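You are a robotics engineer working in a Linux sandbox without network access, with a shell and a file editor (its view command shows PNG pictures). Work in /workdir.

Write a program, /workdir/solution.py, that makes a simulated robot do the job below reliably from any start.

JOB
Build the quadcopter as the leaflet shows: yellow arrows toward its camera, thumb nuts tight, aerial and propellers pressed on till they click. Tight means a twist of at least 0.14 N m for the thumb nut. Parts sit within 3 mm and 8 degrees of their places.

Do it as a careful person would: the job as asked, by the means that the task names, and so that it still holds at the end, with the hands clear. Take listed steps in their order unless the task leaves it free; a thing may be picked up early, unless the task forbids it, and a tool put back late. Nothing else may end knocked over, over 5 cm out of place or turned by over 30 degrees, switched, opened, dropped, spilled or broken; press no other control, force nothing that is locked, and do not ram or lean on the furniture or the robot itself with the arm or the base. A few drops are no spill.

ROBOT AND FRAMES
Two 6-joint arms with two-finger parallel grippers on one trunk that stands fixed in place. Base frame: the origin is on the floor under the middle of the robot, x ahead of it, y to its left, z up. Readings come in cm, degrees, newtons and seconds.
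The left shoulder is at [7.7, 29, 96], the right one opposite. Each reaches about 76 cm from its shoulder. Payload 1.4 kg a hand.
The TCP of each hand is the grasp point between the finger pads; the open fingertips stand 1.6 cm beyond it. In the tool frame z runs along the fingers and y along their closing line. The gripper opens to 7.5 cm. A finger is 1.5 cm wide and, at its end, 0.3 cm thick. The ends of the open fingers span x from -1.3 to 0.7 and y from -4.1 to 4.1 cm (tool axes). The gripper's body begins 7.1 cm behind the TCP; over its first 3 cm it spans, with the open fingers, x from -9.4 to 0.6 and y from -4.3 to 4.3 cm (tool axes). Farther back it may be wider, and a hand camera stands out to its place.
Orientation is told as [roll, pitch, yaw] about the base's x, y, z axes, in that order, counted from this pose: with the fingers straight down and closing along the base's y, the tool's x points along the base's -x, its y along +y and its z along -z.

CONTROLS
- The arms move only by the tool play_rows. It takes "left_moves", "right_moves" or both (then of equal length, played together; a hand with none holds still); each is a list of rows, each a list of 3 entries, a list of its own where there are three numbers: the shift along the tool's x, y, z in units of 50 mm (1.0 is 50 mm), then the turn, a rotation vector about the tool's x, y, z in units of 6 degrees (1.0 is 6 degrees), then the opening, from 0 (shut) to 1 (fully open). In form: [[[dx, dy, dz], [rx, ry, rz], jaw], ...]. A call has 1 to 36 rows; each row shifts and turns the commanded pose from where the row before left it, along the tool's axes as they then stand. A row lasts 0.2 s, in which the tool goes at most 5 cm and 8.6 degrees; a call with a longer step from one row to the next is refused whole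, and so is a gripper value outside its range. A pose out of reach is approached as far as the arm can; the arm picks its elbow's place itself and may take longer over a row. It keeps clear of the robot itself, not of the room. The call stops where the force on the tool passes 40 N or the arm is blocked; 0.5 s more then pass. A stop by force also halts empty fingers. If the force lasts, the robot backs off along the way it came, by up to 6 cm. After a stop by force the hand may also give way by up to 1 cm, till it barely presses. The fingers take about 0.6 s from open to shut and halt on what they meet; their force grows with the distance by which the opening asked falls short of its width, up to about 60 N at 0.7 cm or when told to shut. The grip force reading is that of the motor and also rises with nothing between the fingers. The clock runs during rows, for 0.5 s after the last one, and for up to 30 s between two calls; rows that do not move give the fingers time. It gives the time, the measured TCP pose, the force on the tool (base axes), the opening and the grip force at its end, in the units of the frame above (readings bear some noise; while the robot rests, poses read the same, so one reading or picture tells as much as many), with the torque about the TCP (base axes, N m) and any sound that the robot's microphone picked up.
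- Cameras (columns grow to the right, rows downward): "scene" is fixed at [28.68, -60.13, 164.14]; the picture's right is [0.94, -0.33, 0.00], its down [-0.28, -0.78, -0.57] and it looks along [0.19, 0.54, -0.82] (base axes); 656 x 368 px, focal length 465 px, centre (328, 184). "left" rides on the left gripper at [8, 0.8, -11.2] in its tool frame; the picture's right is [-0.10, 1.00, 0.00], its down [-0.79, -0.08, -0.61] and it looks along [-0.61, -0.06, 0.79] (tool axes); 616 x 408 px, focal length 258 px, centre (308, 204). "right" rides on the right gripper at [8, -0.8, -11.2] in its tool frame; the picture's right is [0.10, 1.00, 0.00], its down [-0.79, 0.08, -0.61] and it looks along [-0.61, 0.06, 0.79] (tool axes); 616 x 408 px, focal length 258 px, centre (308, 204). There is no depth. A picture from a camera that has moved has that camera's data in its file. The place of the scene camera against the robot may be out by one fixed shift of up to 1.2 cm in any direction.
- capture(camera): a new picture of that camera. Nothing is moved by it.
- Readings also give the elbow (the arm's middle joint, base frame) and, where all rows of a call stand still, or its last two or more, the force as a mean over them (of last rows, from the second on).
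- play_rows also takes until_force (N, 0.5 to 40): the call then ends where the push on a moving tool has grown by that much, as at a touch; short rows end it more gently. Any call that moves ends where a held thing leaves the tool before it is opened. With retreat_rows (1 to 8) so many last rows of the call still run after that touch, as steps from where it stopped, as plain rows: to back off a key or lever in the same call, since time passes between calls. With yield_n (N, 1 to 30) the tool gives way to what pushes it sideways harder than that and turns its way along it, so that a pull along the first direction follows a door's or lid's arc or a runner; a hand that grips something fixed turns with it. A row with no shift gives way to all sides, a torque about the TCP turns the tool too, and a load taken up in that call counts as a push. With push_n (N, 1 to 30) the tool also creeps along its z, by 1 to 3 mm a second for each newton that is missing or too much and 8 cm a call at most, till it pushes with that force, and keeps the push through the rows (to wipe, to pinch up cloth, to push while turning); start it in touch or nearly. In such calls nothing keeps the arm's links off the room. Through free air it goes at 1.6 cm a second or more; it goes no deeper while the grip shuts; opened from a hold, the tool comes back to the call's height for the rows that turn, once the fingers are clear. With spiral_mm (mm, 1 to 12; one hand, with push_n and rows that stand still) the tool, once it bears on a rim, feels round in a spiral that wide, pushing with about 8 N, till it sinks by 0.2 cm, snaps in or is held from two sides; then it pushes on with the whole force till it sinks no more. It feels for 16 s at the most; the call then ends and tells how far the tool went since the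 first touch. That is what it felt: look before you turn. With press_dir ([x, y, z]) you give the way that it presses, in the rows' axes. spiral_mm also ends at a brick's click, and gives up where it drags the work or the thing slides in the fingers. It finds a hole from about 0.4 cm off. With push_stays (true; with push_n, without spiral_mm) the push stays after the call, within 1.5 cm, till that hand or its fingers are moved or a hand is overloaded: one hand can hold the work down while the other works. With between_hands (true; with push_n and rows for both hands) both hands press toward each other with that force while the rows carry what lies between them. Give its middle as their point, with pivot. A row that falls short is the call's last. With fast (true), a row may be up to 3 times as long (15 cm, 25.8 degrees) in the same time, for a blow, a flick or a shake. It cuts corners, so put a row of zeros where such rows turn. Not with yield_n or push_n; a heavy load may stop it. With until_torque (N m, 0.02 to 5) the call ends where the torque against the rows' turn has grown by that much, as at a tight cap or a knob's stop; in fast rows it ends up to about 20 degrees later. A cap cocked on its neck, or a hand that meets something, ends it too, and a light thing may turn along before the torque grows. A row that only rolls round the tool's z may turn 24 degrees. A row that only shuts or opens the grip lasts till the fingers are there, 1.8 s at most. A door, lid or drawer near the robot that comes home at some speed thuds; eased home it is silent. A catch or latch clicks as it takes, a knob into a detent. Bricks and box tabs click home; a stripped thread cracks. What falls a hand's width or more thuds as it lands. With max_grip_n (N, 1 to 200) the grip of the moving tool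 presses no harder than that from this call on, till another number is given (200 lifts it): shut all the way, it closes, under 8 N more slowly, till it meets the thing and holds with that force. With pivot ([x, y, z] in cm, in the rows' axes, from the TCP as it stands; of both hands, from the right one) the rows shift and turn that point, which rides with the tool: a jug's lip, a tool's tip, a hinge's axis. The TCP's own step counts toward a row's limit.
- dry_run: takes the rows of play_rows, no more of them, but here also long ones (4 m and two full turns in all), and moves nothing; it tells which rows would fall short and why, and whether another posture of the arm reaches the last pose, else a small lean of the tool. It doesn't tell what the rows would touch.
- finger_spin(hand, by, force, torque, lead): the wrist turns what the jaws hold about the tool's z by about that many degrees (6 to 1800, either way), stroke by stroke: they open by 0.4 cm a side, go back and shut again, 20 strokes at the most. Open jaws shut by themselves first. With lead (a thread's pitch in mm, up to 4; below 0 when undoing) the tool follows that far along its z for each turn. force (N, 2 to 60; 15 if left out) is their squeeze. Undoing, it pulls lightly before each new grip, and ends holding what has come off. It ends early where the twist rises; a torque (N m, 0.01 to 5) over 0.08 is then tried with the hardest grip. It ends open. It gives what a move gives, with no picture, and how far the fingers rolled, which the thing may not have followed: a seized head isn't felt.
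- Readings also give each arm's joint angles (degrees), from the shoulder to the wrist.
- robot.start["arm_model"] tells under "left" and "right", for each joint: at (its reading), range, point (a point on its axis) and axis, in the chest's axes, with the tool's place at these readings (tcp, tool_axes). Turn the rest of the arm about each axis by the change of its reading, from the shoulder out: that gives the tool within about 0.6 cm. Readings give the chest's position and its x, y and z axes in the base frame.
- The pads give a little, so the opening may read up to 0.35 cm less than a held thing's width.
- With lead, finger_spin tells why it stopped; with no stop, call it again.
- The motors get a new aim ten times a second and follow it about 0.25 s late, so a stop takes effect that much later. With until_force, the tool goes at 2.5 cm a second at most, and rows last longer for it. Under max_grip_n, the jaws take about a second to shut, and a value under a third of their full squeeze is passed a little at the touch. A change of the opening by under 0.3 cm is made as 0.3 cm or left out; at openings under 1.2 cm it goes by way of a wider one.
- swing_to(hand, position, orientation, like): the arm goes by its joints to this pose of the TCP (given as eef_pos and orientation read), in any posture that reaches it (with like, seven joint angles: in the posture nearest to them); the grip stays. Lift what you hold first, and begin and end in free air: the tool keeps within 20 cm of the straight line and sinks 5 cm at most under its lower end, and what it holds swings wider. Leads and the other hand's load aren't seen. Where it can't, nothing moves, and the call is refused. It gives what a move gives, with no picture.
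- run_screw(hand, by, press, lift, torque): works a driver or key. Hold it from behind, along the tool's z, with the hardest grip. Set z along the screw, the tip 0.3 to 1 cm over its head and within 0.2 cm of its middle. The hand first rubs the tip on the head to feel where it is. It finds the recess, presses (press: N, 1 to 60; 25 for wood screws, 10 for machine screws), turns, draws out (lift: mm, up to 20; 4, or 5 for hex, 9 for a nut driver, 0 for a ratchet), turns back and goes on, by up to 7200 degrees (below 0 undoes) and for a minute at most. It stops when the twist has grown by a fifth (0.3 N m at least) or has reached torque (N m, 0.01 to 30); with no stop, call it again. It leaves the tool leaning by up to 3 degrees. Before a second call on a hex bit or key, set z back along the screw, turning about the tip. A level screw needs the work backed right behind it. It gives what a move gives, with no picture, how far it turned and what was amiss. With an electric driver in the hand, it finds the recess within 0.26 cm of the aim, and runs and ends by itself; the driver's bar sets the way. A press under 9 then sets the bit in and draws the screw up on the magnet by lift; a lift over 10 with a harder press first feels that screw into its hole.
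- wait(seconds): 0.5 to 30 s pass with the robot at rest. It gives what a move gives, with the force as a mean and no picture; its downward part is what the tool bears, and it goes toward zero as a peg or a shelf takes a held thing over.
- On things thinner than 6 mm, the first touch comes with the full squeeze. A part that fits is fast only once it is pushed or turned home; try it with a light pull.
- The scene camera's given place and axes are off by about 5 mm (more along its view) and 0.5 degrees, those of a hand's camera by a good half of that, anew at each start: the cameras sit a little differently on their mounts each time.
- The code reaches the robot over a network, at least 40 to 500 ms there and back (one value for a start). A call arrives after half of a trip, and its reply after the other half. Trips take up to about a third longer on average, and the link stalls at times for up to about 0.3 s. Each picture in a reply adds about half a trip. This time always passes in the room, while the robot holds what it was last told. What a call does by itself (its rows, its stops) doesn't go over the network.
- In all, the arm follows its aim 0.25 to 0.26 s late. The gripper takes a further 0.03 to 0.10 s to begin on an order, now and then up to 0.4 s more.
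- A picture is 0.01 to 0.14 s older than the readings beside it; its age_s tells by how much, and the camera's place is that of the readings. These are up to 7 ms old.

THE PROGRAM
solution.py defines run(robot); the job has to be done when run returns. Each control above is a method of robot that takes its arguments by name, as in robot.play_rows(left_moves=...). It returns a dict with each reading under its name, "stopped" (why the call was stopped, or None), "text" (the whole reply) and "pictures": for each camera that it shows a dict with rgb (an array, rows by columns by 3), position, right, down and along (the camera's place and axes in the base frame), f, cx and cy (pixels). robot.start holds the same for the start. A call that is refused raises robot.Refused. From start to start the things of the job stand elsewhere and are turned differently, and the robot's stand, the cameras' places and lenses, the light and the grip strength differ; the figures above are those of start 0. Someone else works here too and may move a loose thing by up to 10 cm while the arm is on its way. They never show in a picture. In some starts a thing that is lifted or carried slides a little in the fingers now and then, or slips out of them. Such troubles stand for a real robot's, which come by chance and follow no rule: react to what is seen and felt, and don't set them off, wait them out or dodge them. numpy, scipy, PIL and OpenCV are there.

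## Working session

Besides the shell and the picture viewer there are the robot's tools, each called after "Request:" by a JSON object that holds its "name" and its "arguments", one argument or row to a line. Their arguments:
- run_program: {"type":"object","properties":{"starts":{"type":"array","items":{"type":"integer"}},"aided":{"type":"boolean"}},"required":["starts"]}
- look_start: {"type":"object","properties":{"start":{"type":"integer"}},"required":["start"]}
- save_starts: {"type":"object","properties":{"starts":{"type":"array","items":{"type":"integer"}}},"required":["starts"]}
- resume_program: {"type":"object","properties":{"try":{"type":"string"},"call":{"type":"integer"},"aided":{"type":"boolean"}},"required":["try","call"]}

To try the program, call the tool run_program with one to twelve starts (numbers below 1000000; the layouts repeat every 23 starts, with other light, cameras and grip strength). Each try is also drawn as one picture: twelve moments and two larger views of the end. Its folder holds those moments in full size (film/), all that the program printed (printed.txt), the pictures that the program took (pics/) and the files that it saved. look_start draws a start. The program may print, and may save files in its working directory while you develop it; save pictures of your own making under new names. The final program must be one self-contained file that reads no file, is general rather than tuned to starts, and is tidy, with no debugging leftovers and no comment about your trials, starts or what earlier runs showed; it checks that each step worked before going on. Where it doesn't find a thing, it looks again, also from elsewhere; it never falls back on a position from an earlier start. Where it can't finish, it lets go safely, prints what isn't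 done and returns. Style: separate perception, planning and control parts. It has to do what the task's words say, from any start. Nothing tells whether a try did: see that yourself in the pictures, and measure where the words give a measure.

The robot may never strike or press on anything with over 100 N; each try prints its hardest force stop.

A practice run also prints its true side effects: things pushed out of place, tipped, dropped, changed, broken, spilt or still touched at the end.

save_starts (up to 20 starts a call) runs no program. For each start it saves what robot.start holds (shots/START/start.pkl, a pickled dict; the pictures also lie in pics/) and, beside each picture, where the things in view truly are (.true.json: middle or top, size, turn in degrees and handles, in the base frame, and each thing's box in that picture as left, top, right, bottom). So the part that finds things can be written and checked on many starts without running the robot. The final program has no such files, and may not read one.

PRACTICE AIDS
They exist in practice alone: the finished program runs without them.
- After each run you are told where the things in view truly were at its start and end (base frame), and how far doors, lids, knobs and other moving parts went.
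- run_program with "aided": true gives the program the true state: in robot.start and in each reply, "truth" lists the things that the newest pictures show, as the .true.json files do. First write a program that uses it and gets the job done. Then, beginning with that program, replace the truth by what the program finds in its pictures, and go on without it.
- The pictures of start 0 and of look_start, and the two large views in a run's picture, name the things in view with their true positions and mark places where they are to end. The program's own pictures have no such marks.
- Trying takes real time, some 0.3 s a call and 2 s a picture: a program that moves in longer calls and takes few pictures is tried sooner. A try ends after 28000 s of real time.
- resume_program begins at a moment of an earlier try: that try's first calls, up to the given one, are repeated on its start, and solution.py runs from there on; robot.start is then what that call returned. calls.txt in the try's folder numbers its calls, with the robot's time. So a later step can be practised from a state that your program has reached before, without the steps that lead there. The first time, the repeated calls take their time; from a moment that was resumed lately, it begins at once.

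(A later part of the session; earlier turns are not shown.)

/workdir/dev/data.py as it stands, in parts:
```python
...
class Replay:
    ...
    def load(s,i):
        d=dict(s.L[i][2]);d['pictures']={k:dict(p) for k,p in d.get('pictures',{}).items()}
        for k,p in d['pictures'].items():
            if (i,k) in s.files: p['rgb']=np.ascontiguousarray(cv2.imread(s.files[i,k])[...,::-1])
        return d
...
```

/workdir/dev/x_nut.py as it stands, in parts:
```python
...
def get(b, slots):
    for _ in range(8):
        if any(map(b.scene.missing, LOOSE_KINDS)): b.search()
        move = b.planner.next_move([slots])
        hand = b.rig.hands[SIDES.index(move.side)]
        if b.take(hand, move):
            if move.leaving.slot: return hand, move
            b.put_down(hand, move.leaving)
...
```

```bash
cd /workdir; grep -v "stops so far" runs/013_start1/trace.txt | cut -c1-230 | sed -n 1,60p; echo ......; grep -v "stops so far" runs/013_start1/trace.txt | cut -c1-230 | tail -130 | head -110
```

```text
 892.2 #0 MOVE thumb nut right (42.6,-21.8,77.3) L24 b112 -> (51.2,-6.6,82.5) L25 b45 front left thumb nut cost 2.3
 903.4 #1 travel right True [ 1.5 0.3 0.2 -0.3 0.1 -0.5] other (44.1,40.0,95.8) L15 b-1
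 903.4 #2 refit thumb nut 0.49 [-0.8 -0.1 0.3 0.8 0.6 4.3]
 905.5 #3 glide [ -1.7 -0.5 -14. 1.1 0.6 4.8] miss [-0.9 -0.8 -0.7 -0. 0.1 -0.2] F [-3.7 0. 0.9] 
 905.5 #4 refit thumb nut 0.31 [-0.3 -0.2 0.1 0. 0.2 -0.5]
 908.1 #5 glide [ 0.6 0.5 -14.3 0.1 0.1 -0.3] miss [-1.4 0.3 0.3 -0.1 -0. -0.1] F [-0.5 0.1 1.3] 
 909.4 #6 glide [ 1.4 -0.3 -1.3 0.1 0. 0.1] miss [-0.9 -0.1 -1.3 0.3 0.2 0.2] F [-0.2 -0.4 -2.5] 
 910.7 #7 glide [ 0.9 0.1 1.3 -0.3 -0.2 -0.2] miss [ 1.2 -0. 1.4 -0. -0.4 -0. ] F [ 2. 0.6 -1.1] 
 912.0 #8 glide [-1.2 0. -1.4 0. 0.4 0. ] miss [-0.6 -0.9 -0.2 0.1 0.1 -0.2] F [-5.6 0.4 1.5] 
 915.7 #10 glide [ 0. 0. 30. 0. -0. -0.] miss [-0.1 0.2 0.2 -0.2 -0. -0.1] F [-2. -0.1 -2.1] 
 915.7 #11 taken True w 1.97/2.10 [-0.6 -0.5 -0.8 0.4 0.5 0.1]
 920.7 #12 travel right True [ 1.3 -1. -0.6 -0. 0.1 -0.7] other (36.3,1.4,83.9) L40 b-93
 922.3 #13 glide [-1.3 1. -9.4 0. -0.1 0.7] miss [ 0.1 -0.9 -1.3 -0.1 0.3 -0. ] F [-0.8 -0.2 1.5] 
 922.3 #15 measure [0.34] [-0.4 -0.2 0.7 0.3 -0.8 -0.3] fix [ 2.4 0. -3.1 -0.1 0.1 0. ] [ 0.7 -0.9 -1.8 0.3 0.1 0.2]
 925.3 #16 glide [-0.1 2.3 -6.4 0.1 0.5 0.1] miss [ 0.2 -0. -0.1 0.1 -0.2 -0.1] F [-0.4 -0.3 -0.5] 
 925.3 #18 measure [0.34] [-0.1 0. 0. 0.1 -0.3 -0. ] fix [ 2.4 0.2 -2.9 -0. 0. 0.1] [ 1. -1.2 -1.7 0.3 0.2 0.1]
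 928.1 #19 glide [-0.1 0.4 -1.6 -0.2 0.5 0.1] miss [-0.6 0.2 -1.8 -0.4 0.1 0.1] F [-8. -5.1 0. ] 
 929.4 #20 glide [ 0.6 -0.2 1.8 0.4 -0.1 -0.1] miss [-0.5 0.5 -1.3 0.2 0.1 0. ] F [-3.4 -0.6 -1.4] 
 930.8 #21 glide [ 0.5 -0.5 1.3 -0.2 -0.1 -0. ] miss [ 0.5 -0.7 -1.1 0.2 0.1 0. ] F [ 2.1 0.1 -0.7] 
 932.8 #22 press 5 3 part [-0.5 -2.1 -2.2 -0.6 0.2 -0.1] F [-8. -3.2 1.9] 
 932.8 #24 measure [0.33] [-0.2 0.2 0.1 0.1 -1.3 -0. ] fix [ 2.4 0.3 -2.9 -0. 0. 0.1] [-0.5 0.1 -2.2 0.3 0.2 -0.1]
 932.8 #24 TRUTH [{'name': 'thumb nut', 'centre': [52.5, -6.0, 81.6], 'size': [2.1, 2.1, 1.2], 'yaw': -52.0, 'tilt': 0, 'foot_top_z': [81.0, 82.2]}] part [-0.5 -0.2 8.6 0.1 -0.8 0. ]
 936.4 #25 press 6 3 part [-0.2 -1.1 -0.9 -0.3 0.1 0.4] F [-1.5 -1.3 4.5] 
 936.4 #27 measure [0.35] [-0.2 -0.1 0.4 -0.6 -1.3 0.4] fix [ 2.4 0. -2.8 -0.1 -0. 0.1] [ 0.1 0.8 -2. 0.2 -0. -0. ]
 936.4 #27 TRUTH [{'name': 'thumb nut', 'centre': [52.5, -6.0, 81.6], 'size': [2.1, 2.1, 1.2], 'yaw': -82.0, 'tilt': 0, 'foot_top_z': [81.0, 82.2]}] part [ -0.5 -0.4 8.1 1.1 -0.9 -29.8]
 942.5 #30 glide [ 0. 0. 30. 0. -0. -0.] miss [ 0.3 -0.8 3.4 0.1 -0.1 -0.1] F [6.3 4.3 0.3] 
 942.5 #32 measure [0.38] [-0.3 -0.2 -0. -0.1 -0.3 0. ] fix [ 2.6 0.3 -2.9 -0. -0. 0.1] [ 0.8 1.7 -1.2 0.3 0.3 -0.2]
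 942.5 #32 STROKE 0 height 0.81 right 15 (52.0,-7.5,82.7) L60 b105 [{'name': 'thumb nut', 'centre': [52.5, -6.0, 81.6], 'size': [2.1, 2.1, 1.2], 'yaw': -82.0, 'tilt': 0, 'foot_top_z': [81.0, 82.2]}]
 948.7 #33 travel right True [-0. -1.8 -8. -0.6 0.8 -0.5] other (44.0,40.0,96.3) L15 b-1
 950.4 #34 glide [ 0. 1.8 -10. 0.6 -0.8 0.5] miss [-0.6 0.9 -2.2 -0. -0. -0.1] F [11.6 -0.4 -2. ] 
 951.7 #35 glide [ 0.6 -0.9 2.2 0. 0. 0.1] miss [-0.2 -0.8 1. -0.1 0.1 -0.3] F [-3.1 0.5 -0.7] 
 953.8 #36 shut w 1.97 grip 11.1 F [-1.7 0. 0.6] M [ 0.03 0.04 -0.04] Mtool 0.047 Mpost -0.064 lag [ 0.2 -0.36 -1.02 1.09 -0.3 -1.02]
 958.1 #37 turned w 1.97 grip 10.8 F [-2.6 -2.2 1.7] M [ 0. 0. -0.01] Mtool 0.005 Mpost 0.021 lag [-0.02 -0.21 -0.09 -1.19 -0.53 -0.43]
 958.1 #37 miss [-0.4 0.4 -0.5 -2. 1.3 0.3]
 961.1 #39 glide [ 0. 0. 18. -0. 0. -0.] miss [ 4.2 2.1 3.4 -1.2 0.5 0.3] F [-0.9 -1.5 -2.7] 
 961.1 #41 measure [0.26] [ 0. -0.1 -0.3 0.2 -0.5 0. ] fix [ 1.2 -0.2 -0.8 0.2 0.2 0. ] [ 0.4 -0. -0.7 -0. -0.1 0.1]
 961.1 #41 STROKE 1 height 0.78 right 15 (52.0,-7.3,82.5) L60 b105 [{'name': 'thumb nut', 'centre': [52.6, -5.9, 81.5], 'size': [2.1, 2.1, 1.2], 'yaw': 171.0, 'tilt': 0, 'foot_top_z': [80.9, 82.1]}]
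 969.2 #42 glide [ 12.3 -15.7 -4.9 3.1 1.9 104.5] miss [ 0.1 1.6 3.4 0.4 -0.4 -0.3] F [-5.4 0. 0.2] 
 971.1 #43 glide [ -0.1 -1.6 -21.4 -0.4 0.4 0.3] miss [-0.2 -0.4 -0.7 -0.1 0.1 0.2] F [-1.9 0.1 0.6] 
 973.2 #44 shut w 2.00 grip 10.0 F [-2.5 1.2 -1.1] M [ 0. -0.07 0.01] Mtool -0.063 Mpost -0.016 lag [ 0.1 -0.09 -0.35 0.86 -0.01 -0.97]
 977.5 #45 turned w 1.97 grip 9.0 F [-0.7 -1.1 1.5] M [0. 0.06 0.03] Mtool -0.016 Mpost 0.044 lag [-0.02 -0.15 -0.17 -0.26 -0.52 -0.6 ]
 977.5 #45 miss [-0.4 -0.1 -1.7 -1. 0.6 -0.1]
 980.4 #47 glide [ 0. 0. 18. 0. -0. -0.] miss [ 1.9 0.4 -1.4 -0.8 0.6 -0. ] F [ 0.2 -1. -1.4] 
 980.4 #49 measure [0.47] [-0. -0.1 -0.4 0. -0. 0. ] fix [ 1.1 0. -0.7 0.2 0.3 0. ] [ 0.5 -0. -1. -0.1 -0.3 0.2]
 980.4 #49 STROKE 2 height 0.74 right 15 (52.0,-7.4,82.5) L60 b105 [{'name': 'thumb nut', 'centre': [52.6, -5.9, 81.5], 'size': [2.1, 2.1, 1.2], 'yaw': 75.0, 'tilt': 0, 'foot_top_z': [80.9, 82.1]}]
 988.6 #50 glide [ 13.9 -11.5 3.7 2.3 0.8 105.1] miss [ 1.2 0.9 1.1 0.3 -0.5 -0.2] F [-4.3 1.1 0.5] 
 990.5 #51 glide [ -1.2 -0.9 -19.1 -0.3 0.5 0.2] miss [-1.9 0.7 -0.8 0.2 0.2 0.1] F [ 0.2 -0.3 1.5] 
 992.0 #52 glide [ 1.9 -0.7 0.8 -0.2 -0.2 -0.1] miss [ 0.8 -0.1 1.5 -0. -0.4 0.1] F [ 8.1 -0.3 -0.8] 
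 993.4 #53 glide [-0.8 0.1 -1.5 0. 0.4 -0.1] miss [-0.7 -0.6 -2.7 -0.2 0.3 -0.2] F [ 2.5 -0.5 0.2] 
 995.5 #54 shut w 2.03 grip 12.9 F [ 2.1 -0.3 0.1] M [-0.07 0.05 0. ] Mtool 0.057 Mpost 0.025 lag [ 0.16 -0.18 -0.77 1.11 -0.21 -0.74]
 999.8 #55 turned w 2.03 grip 13.4 F [-1.8 -1.3 1. ] M [0.1 0.04 0.01] Mtool 0.080 Mpost 0.026 lag [ 0.23 0.22 -0.43 -1.21 0.39 -0.78]
 999.8 #55 miss [-0.7 -0.5 -2.4 -1.1 1.6 0.3]
1002.9 #57 glide [ 0. 0. 18. 0. 0. 0.] miss [ 3.7 0.5 0. -0.8 0.6 -0.1] F [ 1.8 1.8 -1.8] 
1002.9 #59 measure [0.33] [-0. -0.1 -0.3 0.1 0. 0. ] fix [ 1.5 0.2 -0.9 0.2 0.3 -0. ] [ 0.5 0.6 -1.6 -0.4 -0.4 0.1]
1002.9 #59 STROKE 3 height 0.71 right 15 (52.0,-7.4,82.4) L60 b105 [{'name': 'thumb nut', 'centre': [52.5, -5.9, 81.5], 'size': [2.1, 2.1, 1.2], 'yaw': -31.0, 'tilt': 0, 'foot_top_z': [80.9, 82.1]}]
1011.0 #60 glide [ 12. -12.2 0.5 3. 0.6 104.9] miss [ 0.9 1.9 0.2 0.2 -0.2 -0.1] F [-3.7 -0.7 -0.1] 
1013.0 #61 glide [ -0.9 -1.9 -18.2 -0.2 0.2 0.1] miss [ 1.3 0. 0.7 0.2 -0. 0.2] F [ 3.3 0.3 -0.7] 
1014.3 #62 glide [-1.3 -0. -0.7 -0.2 0. -0.2] miss [-0.2 0.3 0.5 0. -0.1 0.2] F [ 3.1 -0.4 -0.6] 
1016.4 #63 shut w 2.00 grip 8.6 F [-2.6 0.2 0.2] M [ 0.06 -0.06 0. ] Mtool -0.063 Mpost -0.031 lag [ 0.15 -0.37 -0.49 0.6 -0.06 -0.71]
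1020.7 #64 turned w 2.00 grip 8.5 F [-2.2 -1.4 1.9] M [0.01 0. 0.03] Mtool -0.006 Mpost 0.047 lag [-0. -0.2 0.35 -0.18 -0.22 -0.24]
......
1490.8 #268 glide [ 0. 0. 18. -0. -0. 0.] miss [ 0.9 0.1 -0.1 -0.6 0.7 0.1] F [ 1.2 0.3 -1.8] 
1493.0 #269 glide [ 0. 0. 30. -0. -0. 0.] miss [-0.4 -1.2 -1.4 -0.6 0.2 0.2] F [ 0.3 0.5 -1.3] 
1493.0 #269 MOVE green propeller right (53.3,-18.6,77.3) L27 b-81 -> (37.4,-13.8,77.8) L-45 b143 spot cost 11.9
1499.6 #270 travel right True [-0.5 -0.3 -2.4 -0.5 0.8 -0.5] other (43.8,40.2,96.3) L14 b-0
1499.6 #271 refit green propeller 0.54 [-1.4 -1.6 1.1 -1.6 -0.6 1.2]
1501.7 #272 glide [ -1.5 -0.9 -11.1 -1.1 -1.4 1.7] miss [-0.3 -0.2 0.9 0.1 0.2 -0.2] F [ 4. 1.1 -0.2] 
1501.7 #273 refit green propeller 0.50 [ 0.4 0.2 -0.2 0.5 -0.1 0.2]
1503.6 #274 glide [ 0.6 0.3 -2.9 0.4 -0.3 0.4] miss [ 0.6 -0.6 2.2 -0.2 -0.3 -0. ] F [ 0.8 1.1 -1. ] 
1505.6 #275 glide [ -0.6 0.6 -15.2 0.2 0.3 0. ] miss [-0.4 0.3 -1.1 0.3 -0.1 0.2] F [-3.4 -0.2 1.6] 
1509.3 #277 glide [ 0. 0. 30. 0. 0. -0.] miss [ 0.2 0.2 -0.2 -0. 0. -0. ] F [-6.7 -2.7 -1. ] 
1509.3 #278 taken True w 1.39/1.57 [-2.2 0.3 -1.1 -0.6 -3.1 -2.4]
1521.2 #280 travel right True [-1.2 1.8 -0.4 -0. 0.8 -0.7] other (43.8,40.2,96.3) L14 b-0
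1523.1 #281 glide [ 1.2 -1.8 -24.6 0. -0.8 0.7] miss [ 0.1 -1. -1.3 0.1 0.1 -0.3] F [-0.2 1.2 1.4] 
1524.4 #282 glide [-0.1 1. -3.2 -0.1 -0.1 0.3] miss [-0.5 0.3 -0.4 -0.1 0.1 0.4] F [-1.3 -4.1 4.3] 
1528.7 #285 glide [ 0. 0. 30. -0. -0. -0.] miss [ 1.7 -0.2 1.7 0.3 -0.2 0. ] F [ 1. 1.9 -2.3] 
1528.7 #286 refit green propeller 0.51 [ 0.7 0.3 1.5 -2. -0.4 0.2]
1528.7 #286 MOVE green propeller right (38.0,-14.3,77.0) L-1 b53 -> (45.2,-12.6,81.0) L-0 b45 front left green propeller cost 1.7
1534.2 #287 travel right True [ 2.8 0.1 -0.7 -0.1 0.4 -0.4] other (43.8,40.2,96.3) L14 b-0
1534.2 #288 refit green propeller 0.50 [ 0.1 -0.8 0.4 1.6 0.7 0.3]
1536.3 #289 glide [ -2.5 -1.4 -12.9 1.7 0.4 0.7] miss [-0.7 -0.7 -1.6 -0.4 0.2 0. ] F [-4.9 -1.6 0.5] 
1536.3 #290 refit green propeller 0.52 [-0.3 -0.1 -0.6 0.4 -0. -0. ]
1538.2 #291 glide [ 0.4 0.5 -1. 0.8 -0.2 -0.1] miss [ 0.4 1. 0.7 -0. -0.3 0.1] F [1.3 1.7 0.2] 
1539.9 #292 glide [ -0.4 -1. -13.7 0. 0.3 -0.1] miss [-0.5 1.5 -0.3 0.1 0.1 -0. ] F [-4.9 -2.8 2.1] 
1541.2 #293 glide [ 0.5 -1.5 -0.7 -0.1 -0.1 0. ] miss [ 0.5 -0.2 0.4 -0.1 -0.2 -0.1] F [0.3 0.6 0.2] 
1544.8 #295 glide [ 0. 0. 30. 0. 0. -0.] miss [-0.2 -0.2 -0.9 -0. 0. 0. ] F [ 0.6 -0.2 -0.8] 
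1544.8 #296 taken True w 1.48/1.57 [-0.8 -0.4 0.7 0.3 -1. 0. ]
1553.2 #297 travel right True [ 1.5 0.1 -2.9 -0.1 0.7 -0.7] other (28.8,-9.5,81.7) L37 b-85
1554.8 #298 glide [-1.5 -0.1 -7.1 0.1 -0.7 0.7] miss [ 1.5 -0.6 1.8 -0.1 0.1 0. ] F [ 2. 1.7 -0.4] 
1554.8 #300 measure [0.3] [ 0.7 0.3 0.3 -1.1 0.5 -0.3] fix [-0.1 -1.2 0.1 0.1 -0.1 -0. ] [ 1.6 -0.2 0.2 0.4 -0.5 -0.3]
1557.7 #301 glide [-0.2 2.3 -9.4 -0.5 -0.7 -0.6] miss [-0.3 -0.6 -0.8 0. 0.2 0.1] F [-2.6 -1.6 0.6] 
1557.7 #303 measure [0.38] [ 0.3 -0. -0.4 -0.3 0.9 0. ] fix [-0. -1.5 -0.1 0. -0.1 0. ] [ 1.5 -0.6 -0.1 0.3 -0.7 -0.3]
1560.4 #304 glide [-0.1 0.8 -1.4 0.2 -1. -0. ] miss [ 0.3 0.4 -0. 0.1 -0.2 0. ] F [3.6 0.6 0.2] 
1562.3 #305 press 5 3 part [-0.2 -0.1 -2.3 0.2 0.1 0. ] F [-5.3 -1.7 2.7] 
1565.0 #306 press 9 3 part [-1.3 0.3 -2.2 0.3 -0.2 0.1] F [1.6 0.6 3.6] 
1567.7 #307 press 9 3 part [-2.8 0.2 -2.3 0.3 0. -0.1] F [-5.6 -2.3 1.6] 
1570.4 #308 press 9 3 part [-3.5 -0.3 -2.2 -0. 0.4 -0.1] F [-2.2 -1.4 1.5] 
1572.9 #310 glide [0. 0. 6. 0. 0. 0.] miss [-1.5 -0.7 -0.1 0.1 -0.1 -0. ] F [ 2.9 1.3 -0.8] 
1574.2 #311 glide [ 1.7 1. -0.6 0. -0.3 0.1] miss [-0.8 -0. -2.4 0.1 -0.1 0. ] F [ 2.4 -0.2 0. ] 
1574.2 #313 measure [0.35] [ 0.1 0. 0.1 -0.5 -0.2 0. ] fix [-0.1 -1.4 0.1 0.1 -0.1 0. ] [ 1.2 0.1 -0.1 0.3 -0.6 -0.3]
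1576.9 #314 glide [ 1. -0.4 1. -0.5 -0.1 -0.1] miss [-1.1 -0.2 1. 0.1 0.2 0.1] F [4.6 0.8 0.9] 
1578.2 #315 glide [ 1.1 0.2 -1. -0.1 -0.2 -0.1] miss [-0.3 -0.3 0.4 -0.1 0. -0.3] F [-1.4 -1. -0.2] 
1580.1 #316 press 5 3 part [-0.2 0.7 -2.1 0. 0.3 0.3] F [0.4 0.9 3.2] 
1582.9 #317 press 9 3 part [-1.5 0.2 -2. 0.2 0.2 0.1] F [-2.4 -2.2 3. ] 
1585.6 #318 press 9 3 part [-2.9 0.8 -2.5 -0. 0.5 0.3] F [-8.5 -4.4 2.5] 
1588.3 #319 press 9 3 part [-3.7 0.2 -2.3 0.1 0.2 0.2] F [-3.7 -2. 2.4] 
1590.8 #321 glide [ 0. 0. 6. -0. -0. 0.] miss [-0.3 -0.4 0.3 -0.1 0.1 0. ] F [-0.9 -0.7 -1.4] 
1592.1 #322 glide [ 0.5 0.8 -1.4 -0.2 -0.2 -0.2] miss [ 0.2 -0. 0.5 0.1 -0.2 0.3] F [ 0.2 -0.6 0. ] 
1592.1 #324 measure [0.36] [-0.1 0.2 0.2 0.3 -0.1 -0.2] fix [-0.2 -1.3 0.3 0.1 -0.1 0. ] [ 1. -0.3 -0.2 0.3 -0.5 -0.4]
1594.9 #325 glide [-0.4 -0.1 -2. 0.2 0.5 -0.6] miss [-0.5 -0.6 -0.4 -0. 0.1 -0.1] F [-1.7 0.1 -0.2] 
1596.2 #326 glide [ 0.5 0.6 0.4 0. -0.1 0.1] miss [ 1.2 0.4 1. 0.1 -0.1 0.1] F [-0.5 0.1 -0.6] 
1598.1 #327 press 5 3 part [-0.4 0.5 -2.3 -0.1 0.2 0.1] F [-4.1 -2.5 2. ] 
1600.8 #328 press 9 3 part [-1.2 0.3 -2.5 -0. 0.1 0.1] F [-2.9 -0.9 2.2] 
1603.5 #329 press 9 3 part [-3.1 1.1 -2.8 -0.1 0.5 0.1] F [-7.8 -4.9 2.8] 
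1606.3 #330 press 9 3 part [-3.2 0. -2.8 0. 0.5 -0.1] F [-3.7 -1.7 2.2] 
1608.7 #332 glide [0. 0. 6. 0. 0. 0.] miss [-0.7 0.4 -0.9 -0.1 0.1 -0. ] F [ 1. 0. -0.8] 
1608.7 #332 engaged False
1610.6 #333 press 5 2 part [-0.6 0.1 -3.3 -0.1 0. -0.1] F [-0.5 0.3 -0.8] 
1610.6 #333 part [-0.6 0.1 9.5 -0.1 0. -0.1] room 5.2 [ 26.07 51.67 65.41 61.35 89.54 -20.17]
1612.5 #334 press 5 5 part [ 0. 0.2 -3.7 0.4 -0. -0.1] F [1.9 0.7 4.2] 
1612.5 #334 part [ 0. 0.2 5.7 0.4 -0. -0.1] room 5.3 [ 26.06 53.22 66.04 60.14 89.08 -20.17]
1614.5 #335 press 5 8 part [-0.4 1.2 -1.2 0.5 0.1 0.3] F [-1.5 -1. 8. ] 
1614.5 #335 part [-0.4 1.2 4.5 0.5 0.1 0.3] room 5.5 [ 26.18 54.77 66.91 59.05 89.1 -20.14]
1616.4 #336 press 5 11 part [-0.3 1.1 -0.8 0.5 0.1 0.2] F [ 0.7 0. 11.1] 
1616.4 #336 part [-0.3 1.1 3.7 0.5 0.1 0.2] room 5.6 [ 26.15 55.75 67.48 58.22 88.88 -19.99]
1618.3 #337 press 5 14 part [-0.4 1.3 -0.5 0.4 0.3 0.2] F [-0.6 -1.1 12.9] 
1618.3 #337 part [-0.4 1.3 3.2 0.4 0.3 0.2] room 5.7 [ 26.18 56.71 68.02 57.46 88.66 -20. ]
1620.2 #338 press 5 18 part [-0.7 1.1 -0.6 0.5 0.1 0.2] F [-0.5 -0.8 16.2] 
1620.2 #338 part [-0.7 1.1 2.6 0.5 0.1 0.2] room 5.9 [ 26.18 57.11 68.86 56.35 88.36 -20. ]
1622.2 #339 !! heard: snap
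1622.2 #339 press 5 22 part [-0.6 1.4 -1.9 0.3 0.4 0.2] F [ 0. 1. 21.3] 
1622.2 #339 part [-0.6 1.4 0.8 0.3 0.4 0.2] room 5.9 [ 26.18 59.2 69.32 55.62 88.07 -20.01]
1624.1 #340 press 5 26 part [-0.6 0.7 -0.7 0.5 0.1 0.1] F [-0.7 0.3 23.9] 
1624.1 #340 part [-0.6 0.7 0. 0.5 0.1 0.1] room 6.2 [ 26.06 59.7 70.31 54.27 87.77 -20.01]
1625.9 #341 press 4 0.0 part [-0.1 0.9 4. 0.1 -0.3 0.3] F [0.2 0.5 1.1] 
1625.9 #343 measure [0.36] [ 0.1 -0.1 -0.4 -0.8 -0.1 0.2] fix [-0.3 -1.5 0.1 0.1 -0.1 -0. ] [ 1.3 -0.7 -0.3 0.2 -0.6 -0.3]
1631.7 #346 glide [ 0. 0. 30. 0. 0. 0.] miss [ 0.7 0. -0. 0. 0. -0. ] F [-0.4 -0.5 -0.1] 
1631.7 #348 measure [0.41] [ 0.1 -0.4 -0.4 1.6 1.6 -0.1] fix [-0.4 -1.6 0. 0.1 -0.1 -0. ] [ 2.1 -0.4 0.8 0.4 -0.9 -0.4]
1631.7 #348 PUSHED [ 0.1 -0. 4.8 2.5 1.9 -0.1] []
1631.7 #348 MOVE aerial left (67.9,33.6,77.8) L33 b-12 -> (55.9,-2.6,88.8) L-40 b90 aerial cost 6.3
1639.3 #349 travel left True [-3.3 1.5 -8.9 -0. 1.1 -0.2] other (44.1,-40.0,95.6) L14 b-1
1639.3 #350 refit aerial 0.25 [ 3.1 0.6 -0.6 0.1 1.9 0.1]
1641.4 #351 glide [ 7.2 -1.1 -3.5 0.2 0.8 0.3] miss [ 3.1 0.4 11.3 -0.2 -1.4 0.1] F [-11.1 -0.5 0.3] 
1641.4 #352 refit aerial 0.09 [-0.2 0.1 0.1 -0.1 0.1 0.1]
1643.5 #353 glide [ -3.2 -0.4 -13.1 0.1 1.6 -0. ] miss [-3.5 -1.5 -4.4 0.2 0.7 -0.2] F [-11.3 -0.3 1.6] 
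1644.9 #354 glide [ 3.5 1.5 4.4 -0.2 -0.7 0.2] miss [ -8.1 0.4 -11.3 0.1 2.1 0.1] F [-21. -1.1 1.9] 
1646.1 #355 !! stopped in row 2 (left hand): the force on the tool passed its limit at 40 N (the readings are from after the stop); the commanded pose is now the measured one
1646.1 #355 glide [ 8.1 -0.4 -1.7 -0.1 -2.1 -0.1] miss [-14.2 -0.4 -10.9 0. 3.8 0. ] F [ 9.2 0.5 -2.2] stopped in row 2 (left hand): the force on the tool passed its limit at 40 N (the readings are from after the stop); the comman
1647.8 #356 glide [14.2 0.4 9.9 -0. -3.8 -0. ] miss [ 5.2 -0.8 9.8 -0.2 -1.3 -0.1] F [ 9.8 0.2 -1.4] 
1649.4 #357 glide [-5.2 0.8 -9.8 0.2 1.3 0.1] miss [ 5. -0.1 6.8 0.2 -1.3 0.1] F [ 1.4 -0.3 0.3] 
1650.9 #358 glide [-5. 0.1 -6.8 -0.2 1.3 -0.1] miss [ 0.4 -0.8 -0.1 0.2 -0.1 0.1] F [ 0.8 -0.1 -0.5] 
1654.5 #360 glide [ 0. 0. 30. -0. -0. -0.] miss [-16.9 -0.3 -22. 0. 4.3 0.1] F [-27.7 0.1 -0.2] 
1654.5 #361 taken True w 3.68/3.80 [-6.2 1.8 -3. -0.9 -2. -0. ]
1661.1 #362 travel left True [ 0.2 0.9 -0. 0.8 -1.1 -0.6] other (47.3,-14.7,84.5) L38 b-33
1662.6 #363 glide [ -0.2 -0.9 -10. -0.8 1.1 0.6] miss [ 3.1 -0.4 3. -0.4 -1. -0.1] F [-10.1 2.8 -0.4] 
1662.6 #365 measure [0.22] [-3.9 -0.8 1.6 -0. -5.6 0.2] fix [-0.5 -0.1 -2.4 0.7 -0.7 -0.2] [-0.7 -1.1 -0.2 -0.6 -0.4 -0. ]
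1665.6 #366 glide [-3.9 3.8 -9. -5.9 1.4 -0.5] miss [ 1.4 -0.3 7.3 -0.3 -0.6 -0.2] F [10.6 -1.9 -0.7] 
1665.6 #368 measure [0.3] [-1.1 0.3 0.9 -0.2 -0.6 -0.2] fix [-1.4 0.7 -0.7 0.7 -0.7 -0. ] [-0.6 -1.1 -0.1 -0.6 -0.4 -0. ]
1668.5 #369 glide [-0.8 1.6 -5.6 -0.2 0.4 0.3] miss [ 1.1 -0.5 3.6 -0.2 -0.5 -0.3] F [10.2 -2.6 -0.5] 
1669.8 #370 glide [-1.1 0.5 -3.6 0.2 0.5 0.3] miss [ 0.2 -0.1 1.7 0. -0.1 -0.3] F [-2.2 0.4 -0.9] 
1671.8 #371 press 5 3 part [-0.2 1.5 -9.6 0.9 0.3 0. ] F [10. -2.8 1.5] 
1671.8 #371 engaged True
1673.7 #372 press 5 2 part [-0.3 0.8 -0.3 -0.1 -0. -0.2] F [ 3. -1.1 1.6] 
1673.7 #372 part [-0.3 0.8 1.1 -0.1 -0. -0.2] room 3.3 [ 19.43 62.13 54.87 40.74 46.23 119.14]
1675.6 #373 press 5 5 part [-0.5 1.1 -2. 0.2 -0. -0.4] F [ 2.4 -0.1 5. ] 
1675.6 #373 part [-0.5 1.1 -0.9 0.2 -0. -0.4] room 3.4 [ 19.55 63.57 55.6 42.23 48.84 119.08]
1677.5 #374 press 5 8 part [-1.1 1.3 -1.5 -0.1 0.1 -0.2] F [0.2 0. 6.8] 
1677.5 #374 part [-1.1 1.3 -2.5 -0.1 0.1 -0.2] room 3.6 [ 19.55 64.72 56.56 43.43 50.97 119.03]
1679.5 #375 press 5 11 part [-2.4 1. -2.2 0.1 0.3 -0.3] F [ 1.6 -0.4 11.6] 
1679.5 #375 part [-2.4 1. -4.7 0.1 0.3 -0.3] room 3.7 [ 19.55 66.62 57.24 44.7 53.58 118.97]
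1681.5 #376 !! heard: snap
```

```bash
cd /workdir; grep -v "stops so far" runs/013_start1/trace.txt | cut -c1-260 | tail -21; grep -E "STROKE|turned" runs/013_start1/trace.txt | cut -c1-250 | tail -22 | sed "s/'name': 'thumb nut', //; s/'size.*'yaw'/yaw/"; python3 - <<'E'
import pickle
L=pickle.load(open('/workdir/runs/013_start1/log.pkl','rb'))
d=L[339][2]
print(d.keys()); print(d['text'][:1800])
print([ (t['name'],t['centre'],t.get('size'),t.get('foot_top_z')) for n,k,dd in L[-8:] for t in dd.get('truth',[])][:40])
E
```

```text
1681.5 #376 !! heard: snap
1681.5 #376 press 5 14 part [-2.9 1.5 -2.6 -0. 0.7 -0.2] F [ 0.9 0.1 15.2] 
1681.5 #376 part [-2.9 1.5 -7.3 -0. 0.7 -0.2] room 3.8 [ 19.55 68.27 58.18 45.87 55.95 118.92]
1683.9 #377 !! stopped in row 5 (left hand): the arm was blocked; the commanded pose is now the measured one
1683.9 #377 press 5 18 part [-1.7 -2.1 7.4 -1.5 -0.3 -0.6] F [-7.4 1.9 -0.6] stopped in row 5 (left hand): the arm was blocked; the commanded pose is now the measured one
1683.9 #377 part [-1.7 -2.1 0.1 -1.5 -0.3 -0.6] room 3.3 [ 19.33 61.06 55.01 38.84 43.67 117.76]
1686.2 #378 !! left hand out of reach, approached as far as the arm can: row 4 (row 4: joint 6 at its end (1 is at the shoulder); short by 1.1 cm and 2.0 degrees)
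1686.2 #378 !! stopped in row 5 (left hand): the arm was blocked; the commanded pose is now the measured one
1686.2 #378 press 5 22 part [-1.7 -2.3 -0.2 -1.2 -0.4 -1.1] F [-10.3 2.5 -1. ] stopped in row 5 (left hand): the arm was blocked; the commanded pose is now the measured one
1686.2 #378 part [-1.7 -2.3 -0.1 -1.2 -0.4 -1.1] room 3.1 [ 19.38 61.68 53.6 40.19 43.76 116.92]
1688.7 #379 !! left hand out of reach, approached as far as the arm can: row 5 (row 5: joint 6 at its end (1 is at the shoulder); short by 1.9 cm and 4.0 degrees)
1688.7 #379 !! stopped in row 6 (left hand): the arm was blocked; the commanded pose is now the measured one
1688.7 #379 press 5 26 part [-2. -1.2 -0.1 -0.7 -0.5 0.4] F [-9.4 1.5 -1.3] stopped in row 6 (left hand): the arm was blocked; the commanded pose is now the measured one
1688.7 #379 part [-2. -1.2 -0.2 -0.7 -0.5 0.4] room 3.7 [ 19.58 59.65 57.4 36.99 44.88 118.97]
1691.5 #380 !! left hand out of reach, approached as far as the arm can: row 9 (row 9: joint 6 at its end (1 is at the shoulder); short by 1.3 cm and 2.0 degrees)
1691.5 #380 press 4 0.0 part [-3.6 1.5 -6.2 1.1 0.4 -0.5] F [-4.1 1. 11.1] 
1691.5 #382 measure [0.27] [-2.7 -1.1 1.3 0.7 -1.9 0.7] fix [ 1.6 -3.2 -3.5 0.4 0.2 0.3] [ 0.3 -1.1 -1.1 -0.5 -0.6 0.3]
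1695.3 #384 !! stopped in row 1 (left hand): the force on the tool passed its limit at 40 N (the readings are from after the stop); the commanded pose is now the measured one
1697.4 #385 glide [ 0. 0. 30. 0. -0. 0.] miss [ -0.7 3.7 -11.4 0.8 1.9 1.1] F [ 9.5 -3. -1.3] 
1697.4 #387 measure [0.35] [ 4.9 0.4 5.5 -0.8 -5.9 -1. ] fix [-0.9 -0.6 -3.4 0.3 -0.3 -0.1] [ 0.3 -0.9 -1.1 -0.4 -0.6 0.2]
1697.4 #387 PUSHED [ 6.3 1.7 0.6 1.4 -6.6 -1.8] [{'name': 'satellite aerial', 'centre': [56.7, -2.9, 85.5], 'size': [3.8, 3.8, 6.8], 'yaw': 105.0, 'tilt': 0, 'foot_top_z': [82.1, 88.9]}]
1260.3 #170 STROKE 15 height 0.44 right 15 (52.0,-7.5,82.3) L60 b105 [{'centre': [52.5, -6.0, 81.2], yaw: -153.0, 'tilt': 0, 'foot_top_z': [80.6, 81.8]}]
1279.6 #176 turned w 2.00 grip 8.5 F [ 0.4 -1.4 0.4] M [0.02 0.07 0.04] Mtool -0.004 Mpost 0.061 lag [ 0.13 -0.57 0.38 -0.49 0.27 -0.71]
1282.4 #180 STROKE 16 height 0.44 right 15 (52.0,-7.5,82.3) L60 b105 [{'centre': [52.5, -6.0, 81.2], yaw: 106.0, 'tilt': 0, 'foot_top_z': [80.6, 81.8]}]
1301.5 #186 turned w 2.00 grip 11.4 F [-1.5 -0.3 0.2] M [0.1 0.02 0. ] Mtool 0.085 Mpost 0.005 lag [ 0.04 -0.25 0.29 -1.09 0.05 -0.61]
1304.7 #190 STROKE 17 height 0.40 right 15 (52.0,-7.5,82.3) L60 b105 [{'centre': [52.5, -5.9, 81.2], yaw: 7.0, 'tilt': 0, 'foot_top_z': [80.6, 81.8]}]
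1322.7 #195 turned w 2.00 grip 13.0 F [-1.6 -1. -0.4] M [ 0.08 -0.06 0.04] Mtool 0.048 Mpost 0.056 lag [ 0.12 -0.43 0.79 -1.18 0.23 -0.67]
1325.5 #199 STROKE 18 height 0.38 right 15 (52.0,-7.5,82.3) L60 b105 [{'centre': [52.5, -5.9, 81.2], yaw: -99.0, 'tilt': 0, 'foot_top_z': [80.6, 81.8]}]
1344.8 #205 turned w 2.00 grip 10.3 F [-2.1 -1.7 2.3] M [0. 0.04 0.03] Mtool -0.016 Mpost 0.052 lag [ 0.04 0.01 0.41 -1.84 -0.16 -0.57]
1347.8 #209 STROKE 19 height 0.37 right 15 (51.8,-7.5,82.3) L60 b98 [{'centre': [52.5, -5.9, 81.1], yaw: 170.0, 'tilt': 0, 'foot_top_z': [80.5, 81.7]}]
1365.4 #214 turned w 1.97 grip 13.1 F [-2.4 -2.6 2.1] M [0.14 0. 0.05] Mtool 0.095 Mpost 0.089 lag [-0.07 -0.27 0.41 -0.35 -0.45 -0.31]
1368.4 #218 STROKE 20 height 0.35 right 15 (51.8,-7.5,82.2) L60 b98 [{'centre': [52.5, -5.9, 81.1], yaw: 68.0, 'tilt': 0, 'foot_top_z': [80.5, 81.7]}]
1387.5 #224 turned w 2.03 grip 12.1 F [-0.7 -1.1 1.3] M [ 0.04 0.12 -0.02] Mtool 0.031 Mpost -0.002 lag [ 0.05 -0.27 0.41 -0.56 0.02 -0.28]
1390.5 #228 STROKE 21 height 0.35 right 15 (51.8,-7.5,82.2) L60 b98 [{'centre': [52.5, -5.9, 81.1], yaw: -33.0, 'tilt': 0, 'foot_top_z': [80.5, 81.7]}]
1406.8 #232 turned w 2.00 grip 9.6 F [-0.7 -1.3 0.2] M [0.05 0. 0.09] Mtool -0.004 Mpost 0.110 lag [ 0.35 -0.62 0.26 0.12 1.15 0.1 ]
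1409.9 #236 STROKE 22 height 0.33 right 15 (51.8,-7.5,82.2) L60 b98 [{'centre': [52.5, -5.9, 81.1], yaw: -107.0, 'tilt': 0, 'foot_top_z': [80.5, 81.7]}]
1426.2 #240 turned w 2.00 grip 9.3 F [-0.3 -1.3 0.5] M [0.03 0. 0.09] Mtool -0.020 Mpost 0.106 lag [ 0.29 -0.4 0.51 -0.03 0.51 -0.37]
1429.3 #244 STROKE 23 height 0.31 right 15 (51.8,-7.5,82.2) L60 b98 [{'centre': [52.5, -5.9, 81.1], yaw: -111.0, 'tilt': 0, 'foot_top_z': [80.5, 81.7]}]
1447.1 #249 turned w 1.97 grip 11.0 F [ 0.9 -0.6 0.7] M [0.04 0.04 0.07] Mtool -0.006 Mpost 0.074 lag [ 0.23 -0.82 1.16 -0.57 0.4 -0.56]
1450.2 #253 STROKE 24 height 0.32 right 15 (51.8,-7.5,82.2) L60 b98 [{'centre': [52.5, -5.9, 81.1], yaw: -115.0, 'tilt': 0, 'foot_top_z': [80.5, 81.7]}]
1468.3 #258 turned w 1.97 grip 10.6 F [ 0. -1.5 0.4] M [0.04 0.06 0.11] Mtool -0.030 Mpost 0.126 lag [ 0.35 -0.79 1.19 -0.99 0.3 -0.58]
1471.2 #262 STROKE 25 height 0.30 right 15 (51.8,-7.5,82.2) L60 b98 [{'centre': [52.5, -5.9, 81.1], yaw: -116.0, 'tilt': 0, 'foot_top_z': [80.5, 81.7]}]
1487.6 #266 turned w 1.97 grip 10.0 F [-0.1 -1.9 -0.7] M [ 0. -0.01 0.05] Mtool -0.024 Mpost 0.073 lag [ 0.3 -0.74 1.09 -0.56 0.45 -0.51]
dict_keys(['stopped', 'text', 'clock', 'left_eef_pos', 'left_orientation', 'left_ft_force', 'left_mean force', 'left_moment', 'left_width', 'left_gripper_force', 'left_joint angles', 'left_elbow', 'right_eef_pos', 'right_orientation', 'right_ft_force', 'right_mean force', 'right_moment', 'right_width', 'right_gripper_force', 'right_joint angles', 'right_elbow', "right joints allow a turn about the tool's z of", 'chest position', 'chest axes', 'heard', 'truth', 'pictures'])
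clock: 1622.2
left_eef_pos: [29.06, -10.77, 82.61]
left_orientation: [30.2, -37.0, -102.3]
left_ft_force: [0.8, 0.7, 0.0]
left_mean force: [0.08, -0.07, 0.58]
left_moment: [0.01, -0.01, -0.01]
left_width: 7.51
left_gripper_force: 0.0
left_joint angles: [64.8, 27.3, 0.0, 120.6, -14.1, 94.7, -29.2]
left_elbow: [12.0, 17.21, 119.4]
right_eef_pos: [46.03, -11.9, 81.06]
right_orientation: [0.8, -0.9, 45.7]
right_ft_force: [0.0, 1.0, 21.3]
right_mean force: [0.73, -0.19, 22.44]
right_moment: [0.16, -0.03, 0.05]
right_width: 1.48
right_gripper_force: 54.8
right_joint angles: [25.9, 54.2, 0.0, 64.1, 61.2, 88.9, -19.8]
right_elbow: [27.08, -19.79, 111.38]
right joints allow a turn about the tool's z of: [140.0, -100.0]
chest position: [-0.04, 0.01, 96.01]
chest axes: [[1.0, 0.0, 0.0003], [0.0, 1.0, -0.0001], [-0.0003, 0.0001, 1.0]]
heard: snap
[('motor arm', [49.9, -8.6, 77.7], [13.3, 3.2, 5.4], [75.0, 80.4]), ('motor arm', [49.8, 2.6, 77.7], [13.3, 3.2, 5.4], [75.0, 80.4]), ('motor arm', [61.2, 2.6, 77.7], [13.3, 3.2, 5.4], [75.0, 80.4]), ('motor arm', [61.0, -8.6, 77.7], [13.3, 3.2, 5.4], [75.0, 80.4]), ('power board', [55.5, -3.0, 78.5], [8.2, 8.2, 1.7], [77.7, 79.4]), ('spacer', [52.6, 0.1, 79.1], [1.3, 1.3, 2.2], [78.0, 80.2]), ('spacer', [58.5, 0.0, 79.1], [1.3, 1.3, 2.2], [78.0, 80.2]), ('spacer', [52.5, -5.9, 79.1], [1.3, 1.3, 2.2], [78.0, 80.2]), ('spacer', [58.4, -6.0, 79.1], [1.3, 1.3, 2.2], [78.0, 80.2]), ('controller deck', [55.5, -2.9, 81.6], [8.2, 8.2, 2.9], [80.2, 83.1]), ('thumb nut', [40.6, -2.8, 75.6], [2.1, 2.1, 1.2], [75.0, 76.2]), ('thumb nut', [45.8, -14.7, 75.6], [2.1, 2.1, 1.2], [75.0, 76.2]), ('thumb nut', [45.4, -2.6, 75.6], [2.1, 2.1, 1.2], [75.0, 76.2]), ('thumb nut', [52.5, -5.9, 81.1], [2.1, 2.1, 1.2], [80.5, 81.7]), ('satellite aerial', [56.7, -2.9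, 85.5], [3.8, 3.8, 6.8], [82.1, 88.9]), ('propeller', [39.5, -39.0, 76.6], [12.7, 1.7, 2.1], [75.6, 77.7]), ('motor arm', [49.9, -8.6, 77.7], [13.3, 3.2, 5.4], [75.0, 80.4]), ('motor arm', [49.8, 2.6, 77.7], [13.3, 3.2, 5.4], [75.0, 80.4]), ('motor arm', [61.2, 2.6, 77.7], [13.3, 3.2, 5.4], [75.0, 80.4]), ('motor arm', [61.0, -8.6, 77.7], [13.3, 3.2, 5.4], [75.0, 80.4]), ('power board', [55.5, -3.0, 78.5], [8.2, 8.2, 1.7], [77.7, 79.4]), ('spacer', [52.6, 0.1, 79.1], [1.3, 1.3, 2.2], [78.0, 80.2]), ('spacer', [58.5, 0.0, 79.1], [1.3, 1.3, 2.2], [78.0, 80.2]), ('spacer', [52.5, -5.9, 79.1], [1.3, 1.3, 2.2], [78.0, 80.2]), ('spacer', [58.4, -6.0, 79.1], [1.3, 1.3, 2.2], [78.0, 80.2]), ('controller deck', [55.5, -2.9, 81.6], [8.2, 8.2, 2.9], [80.2, 83.1]), ('thumb nut', [40.6, -2.8, 75.6], [2.1, 2.1, 1.2], [75.0, 76.2]), ('thumb nut', [45.8, -14.7, 75.6], [2.1, 2.1, 1.2], [75.0, 76.2]), ('thumb nut', [45.4, -2.6, 75.6], [2.1, 2.1, 1.2], [75.0, 76.2]), ('thumb nut', [52.5, -5.9, 81.1], [2.1, 2.1, 1.2], [80.5, 81.7]), ('satellite aerial', [56.7, -2.9, 85.5], [3.8, 3.8, 6.8], [82.1, 88.9]), ('propeller', [39.5, -39.0, 76.6], [12.7, 1.7, 2.1], [75.6, 77.7]), ('motor arm', [49.9, -8.6, 77.7], [13.3, 3.2, 5.4], [75.0, 80.4]), ('motor arm', [49.8, 2.6, 77.7], [13.3, 3.2, 5.4], [75.0, 80.4]), ('motor arm', [61.2, 2.6, 77.7], [13.3, 3.2, 5.4], [75.0, 80.4]), ('motor arm', [61.0, -8.6, 77.7], [13.3, 3.2, 5.4], [75.0, 80.4]), ('power board', [55.5, -3.0, 78.5], [8.2, 8.2, 1.7], [77.7, 79.4]), ('spacer', [52.6, 0.1, 79.1], [1.3, 1.3, 2.2], [78.0, 80.2]), ('spacer', [58.5, 0.0, 79.1], [1.3, 1.3, 2.2], [78.0, 80.2]), ('spacer', [52.5, -5.9, 79.1], [1.3, 1.3, 2.2], [78.0, 80.2])]
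```

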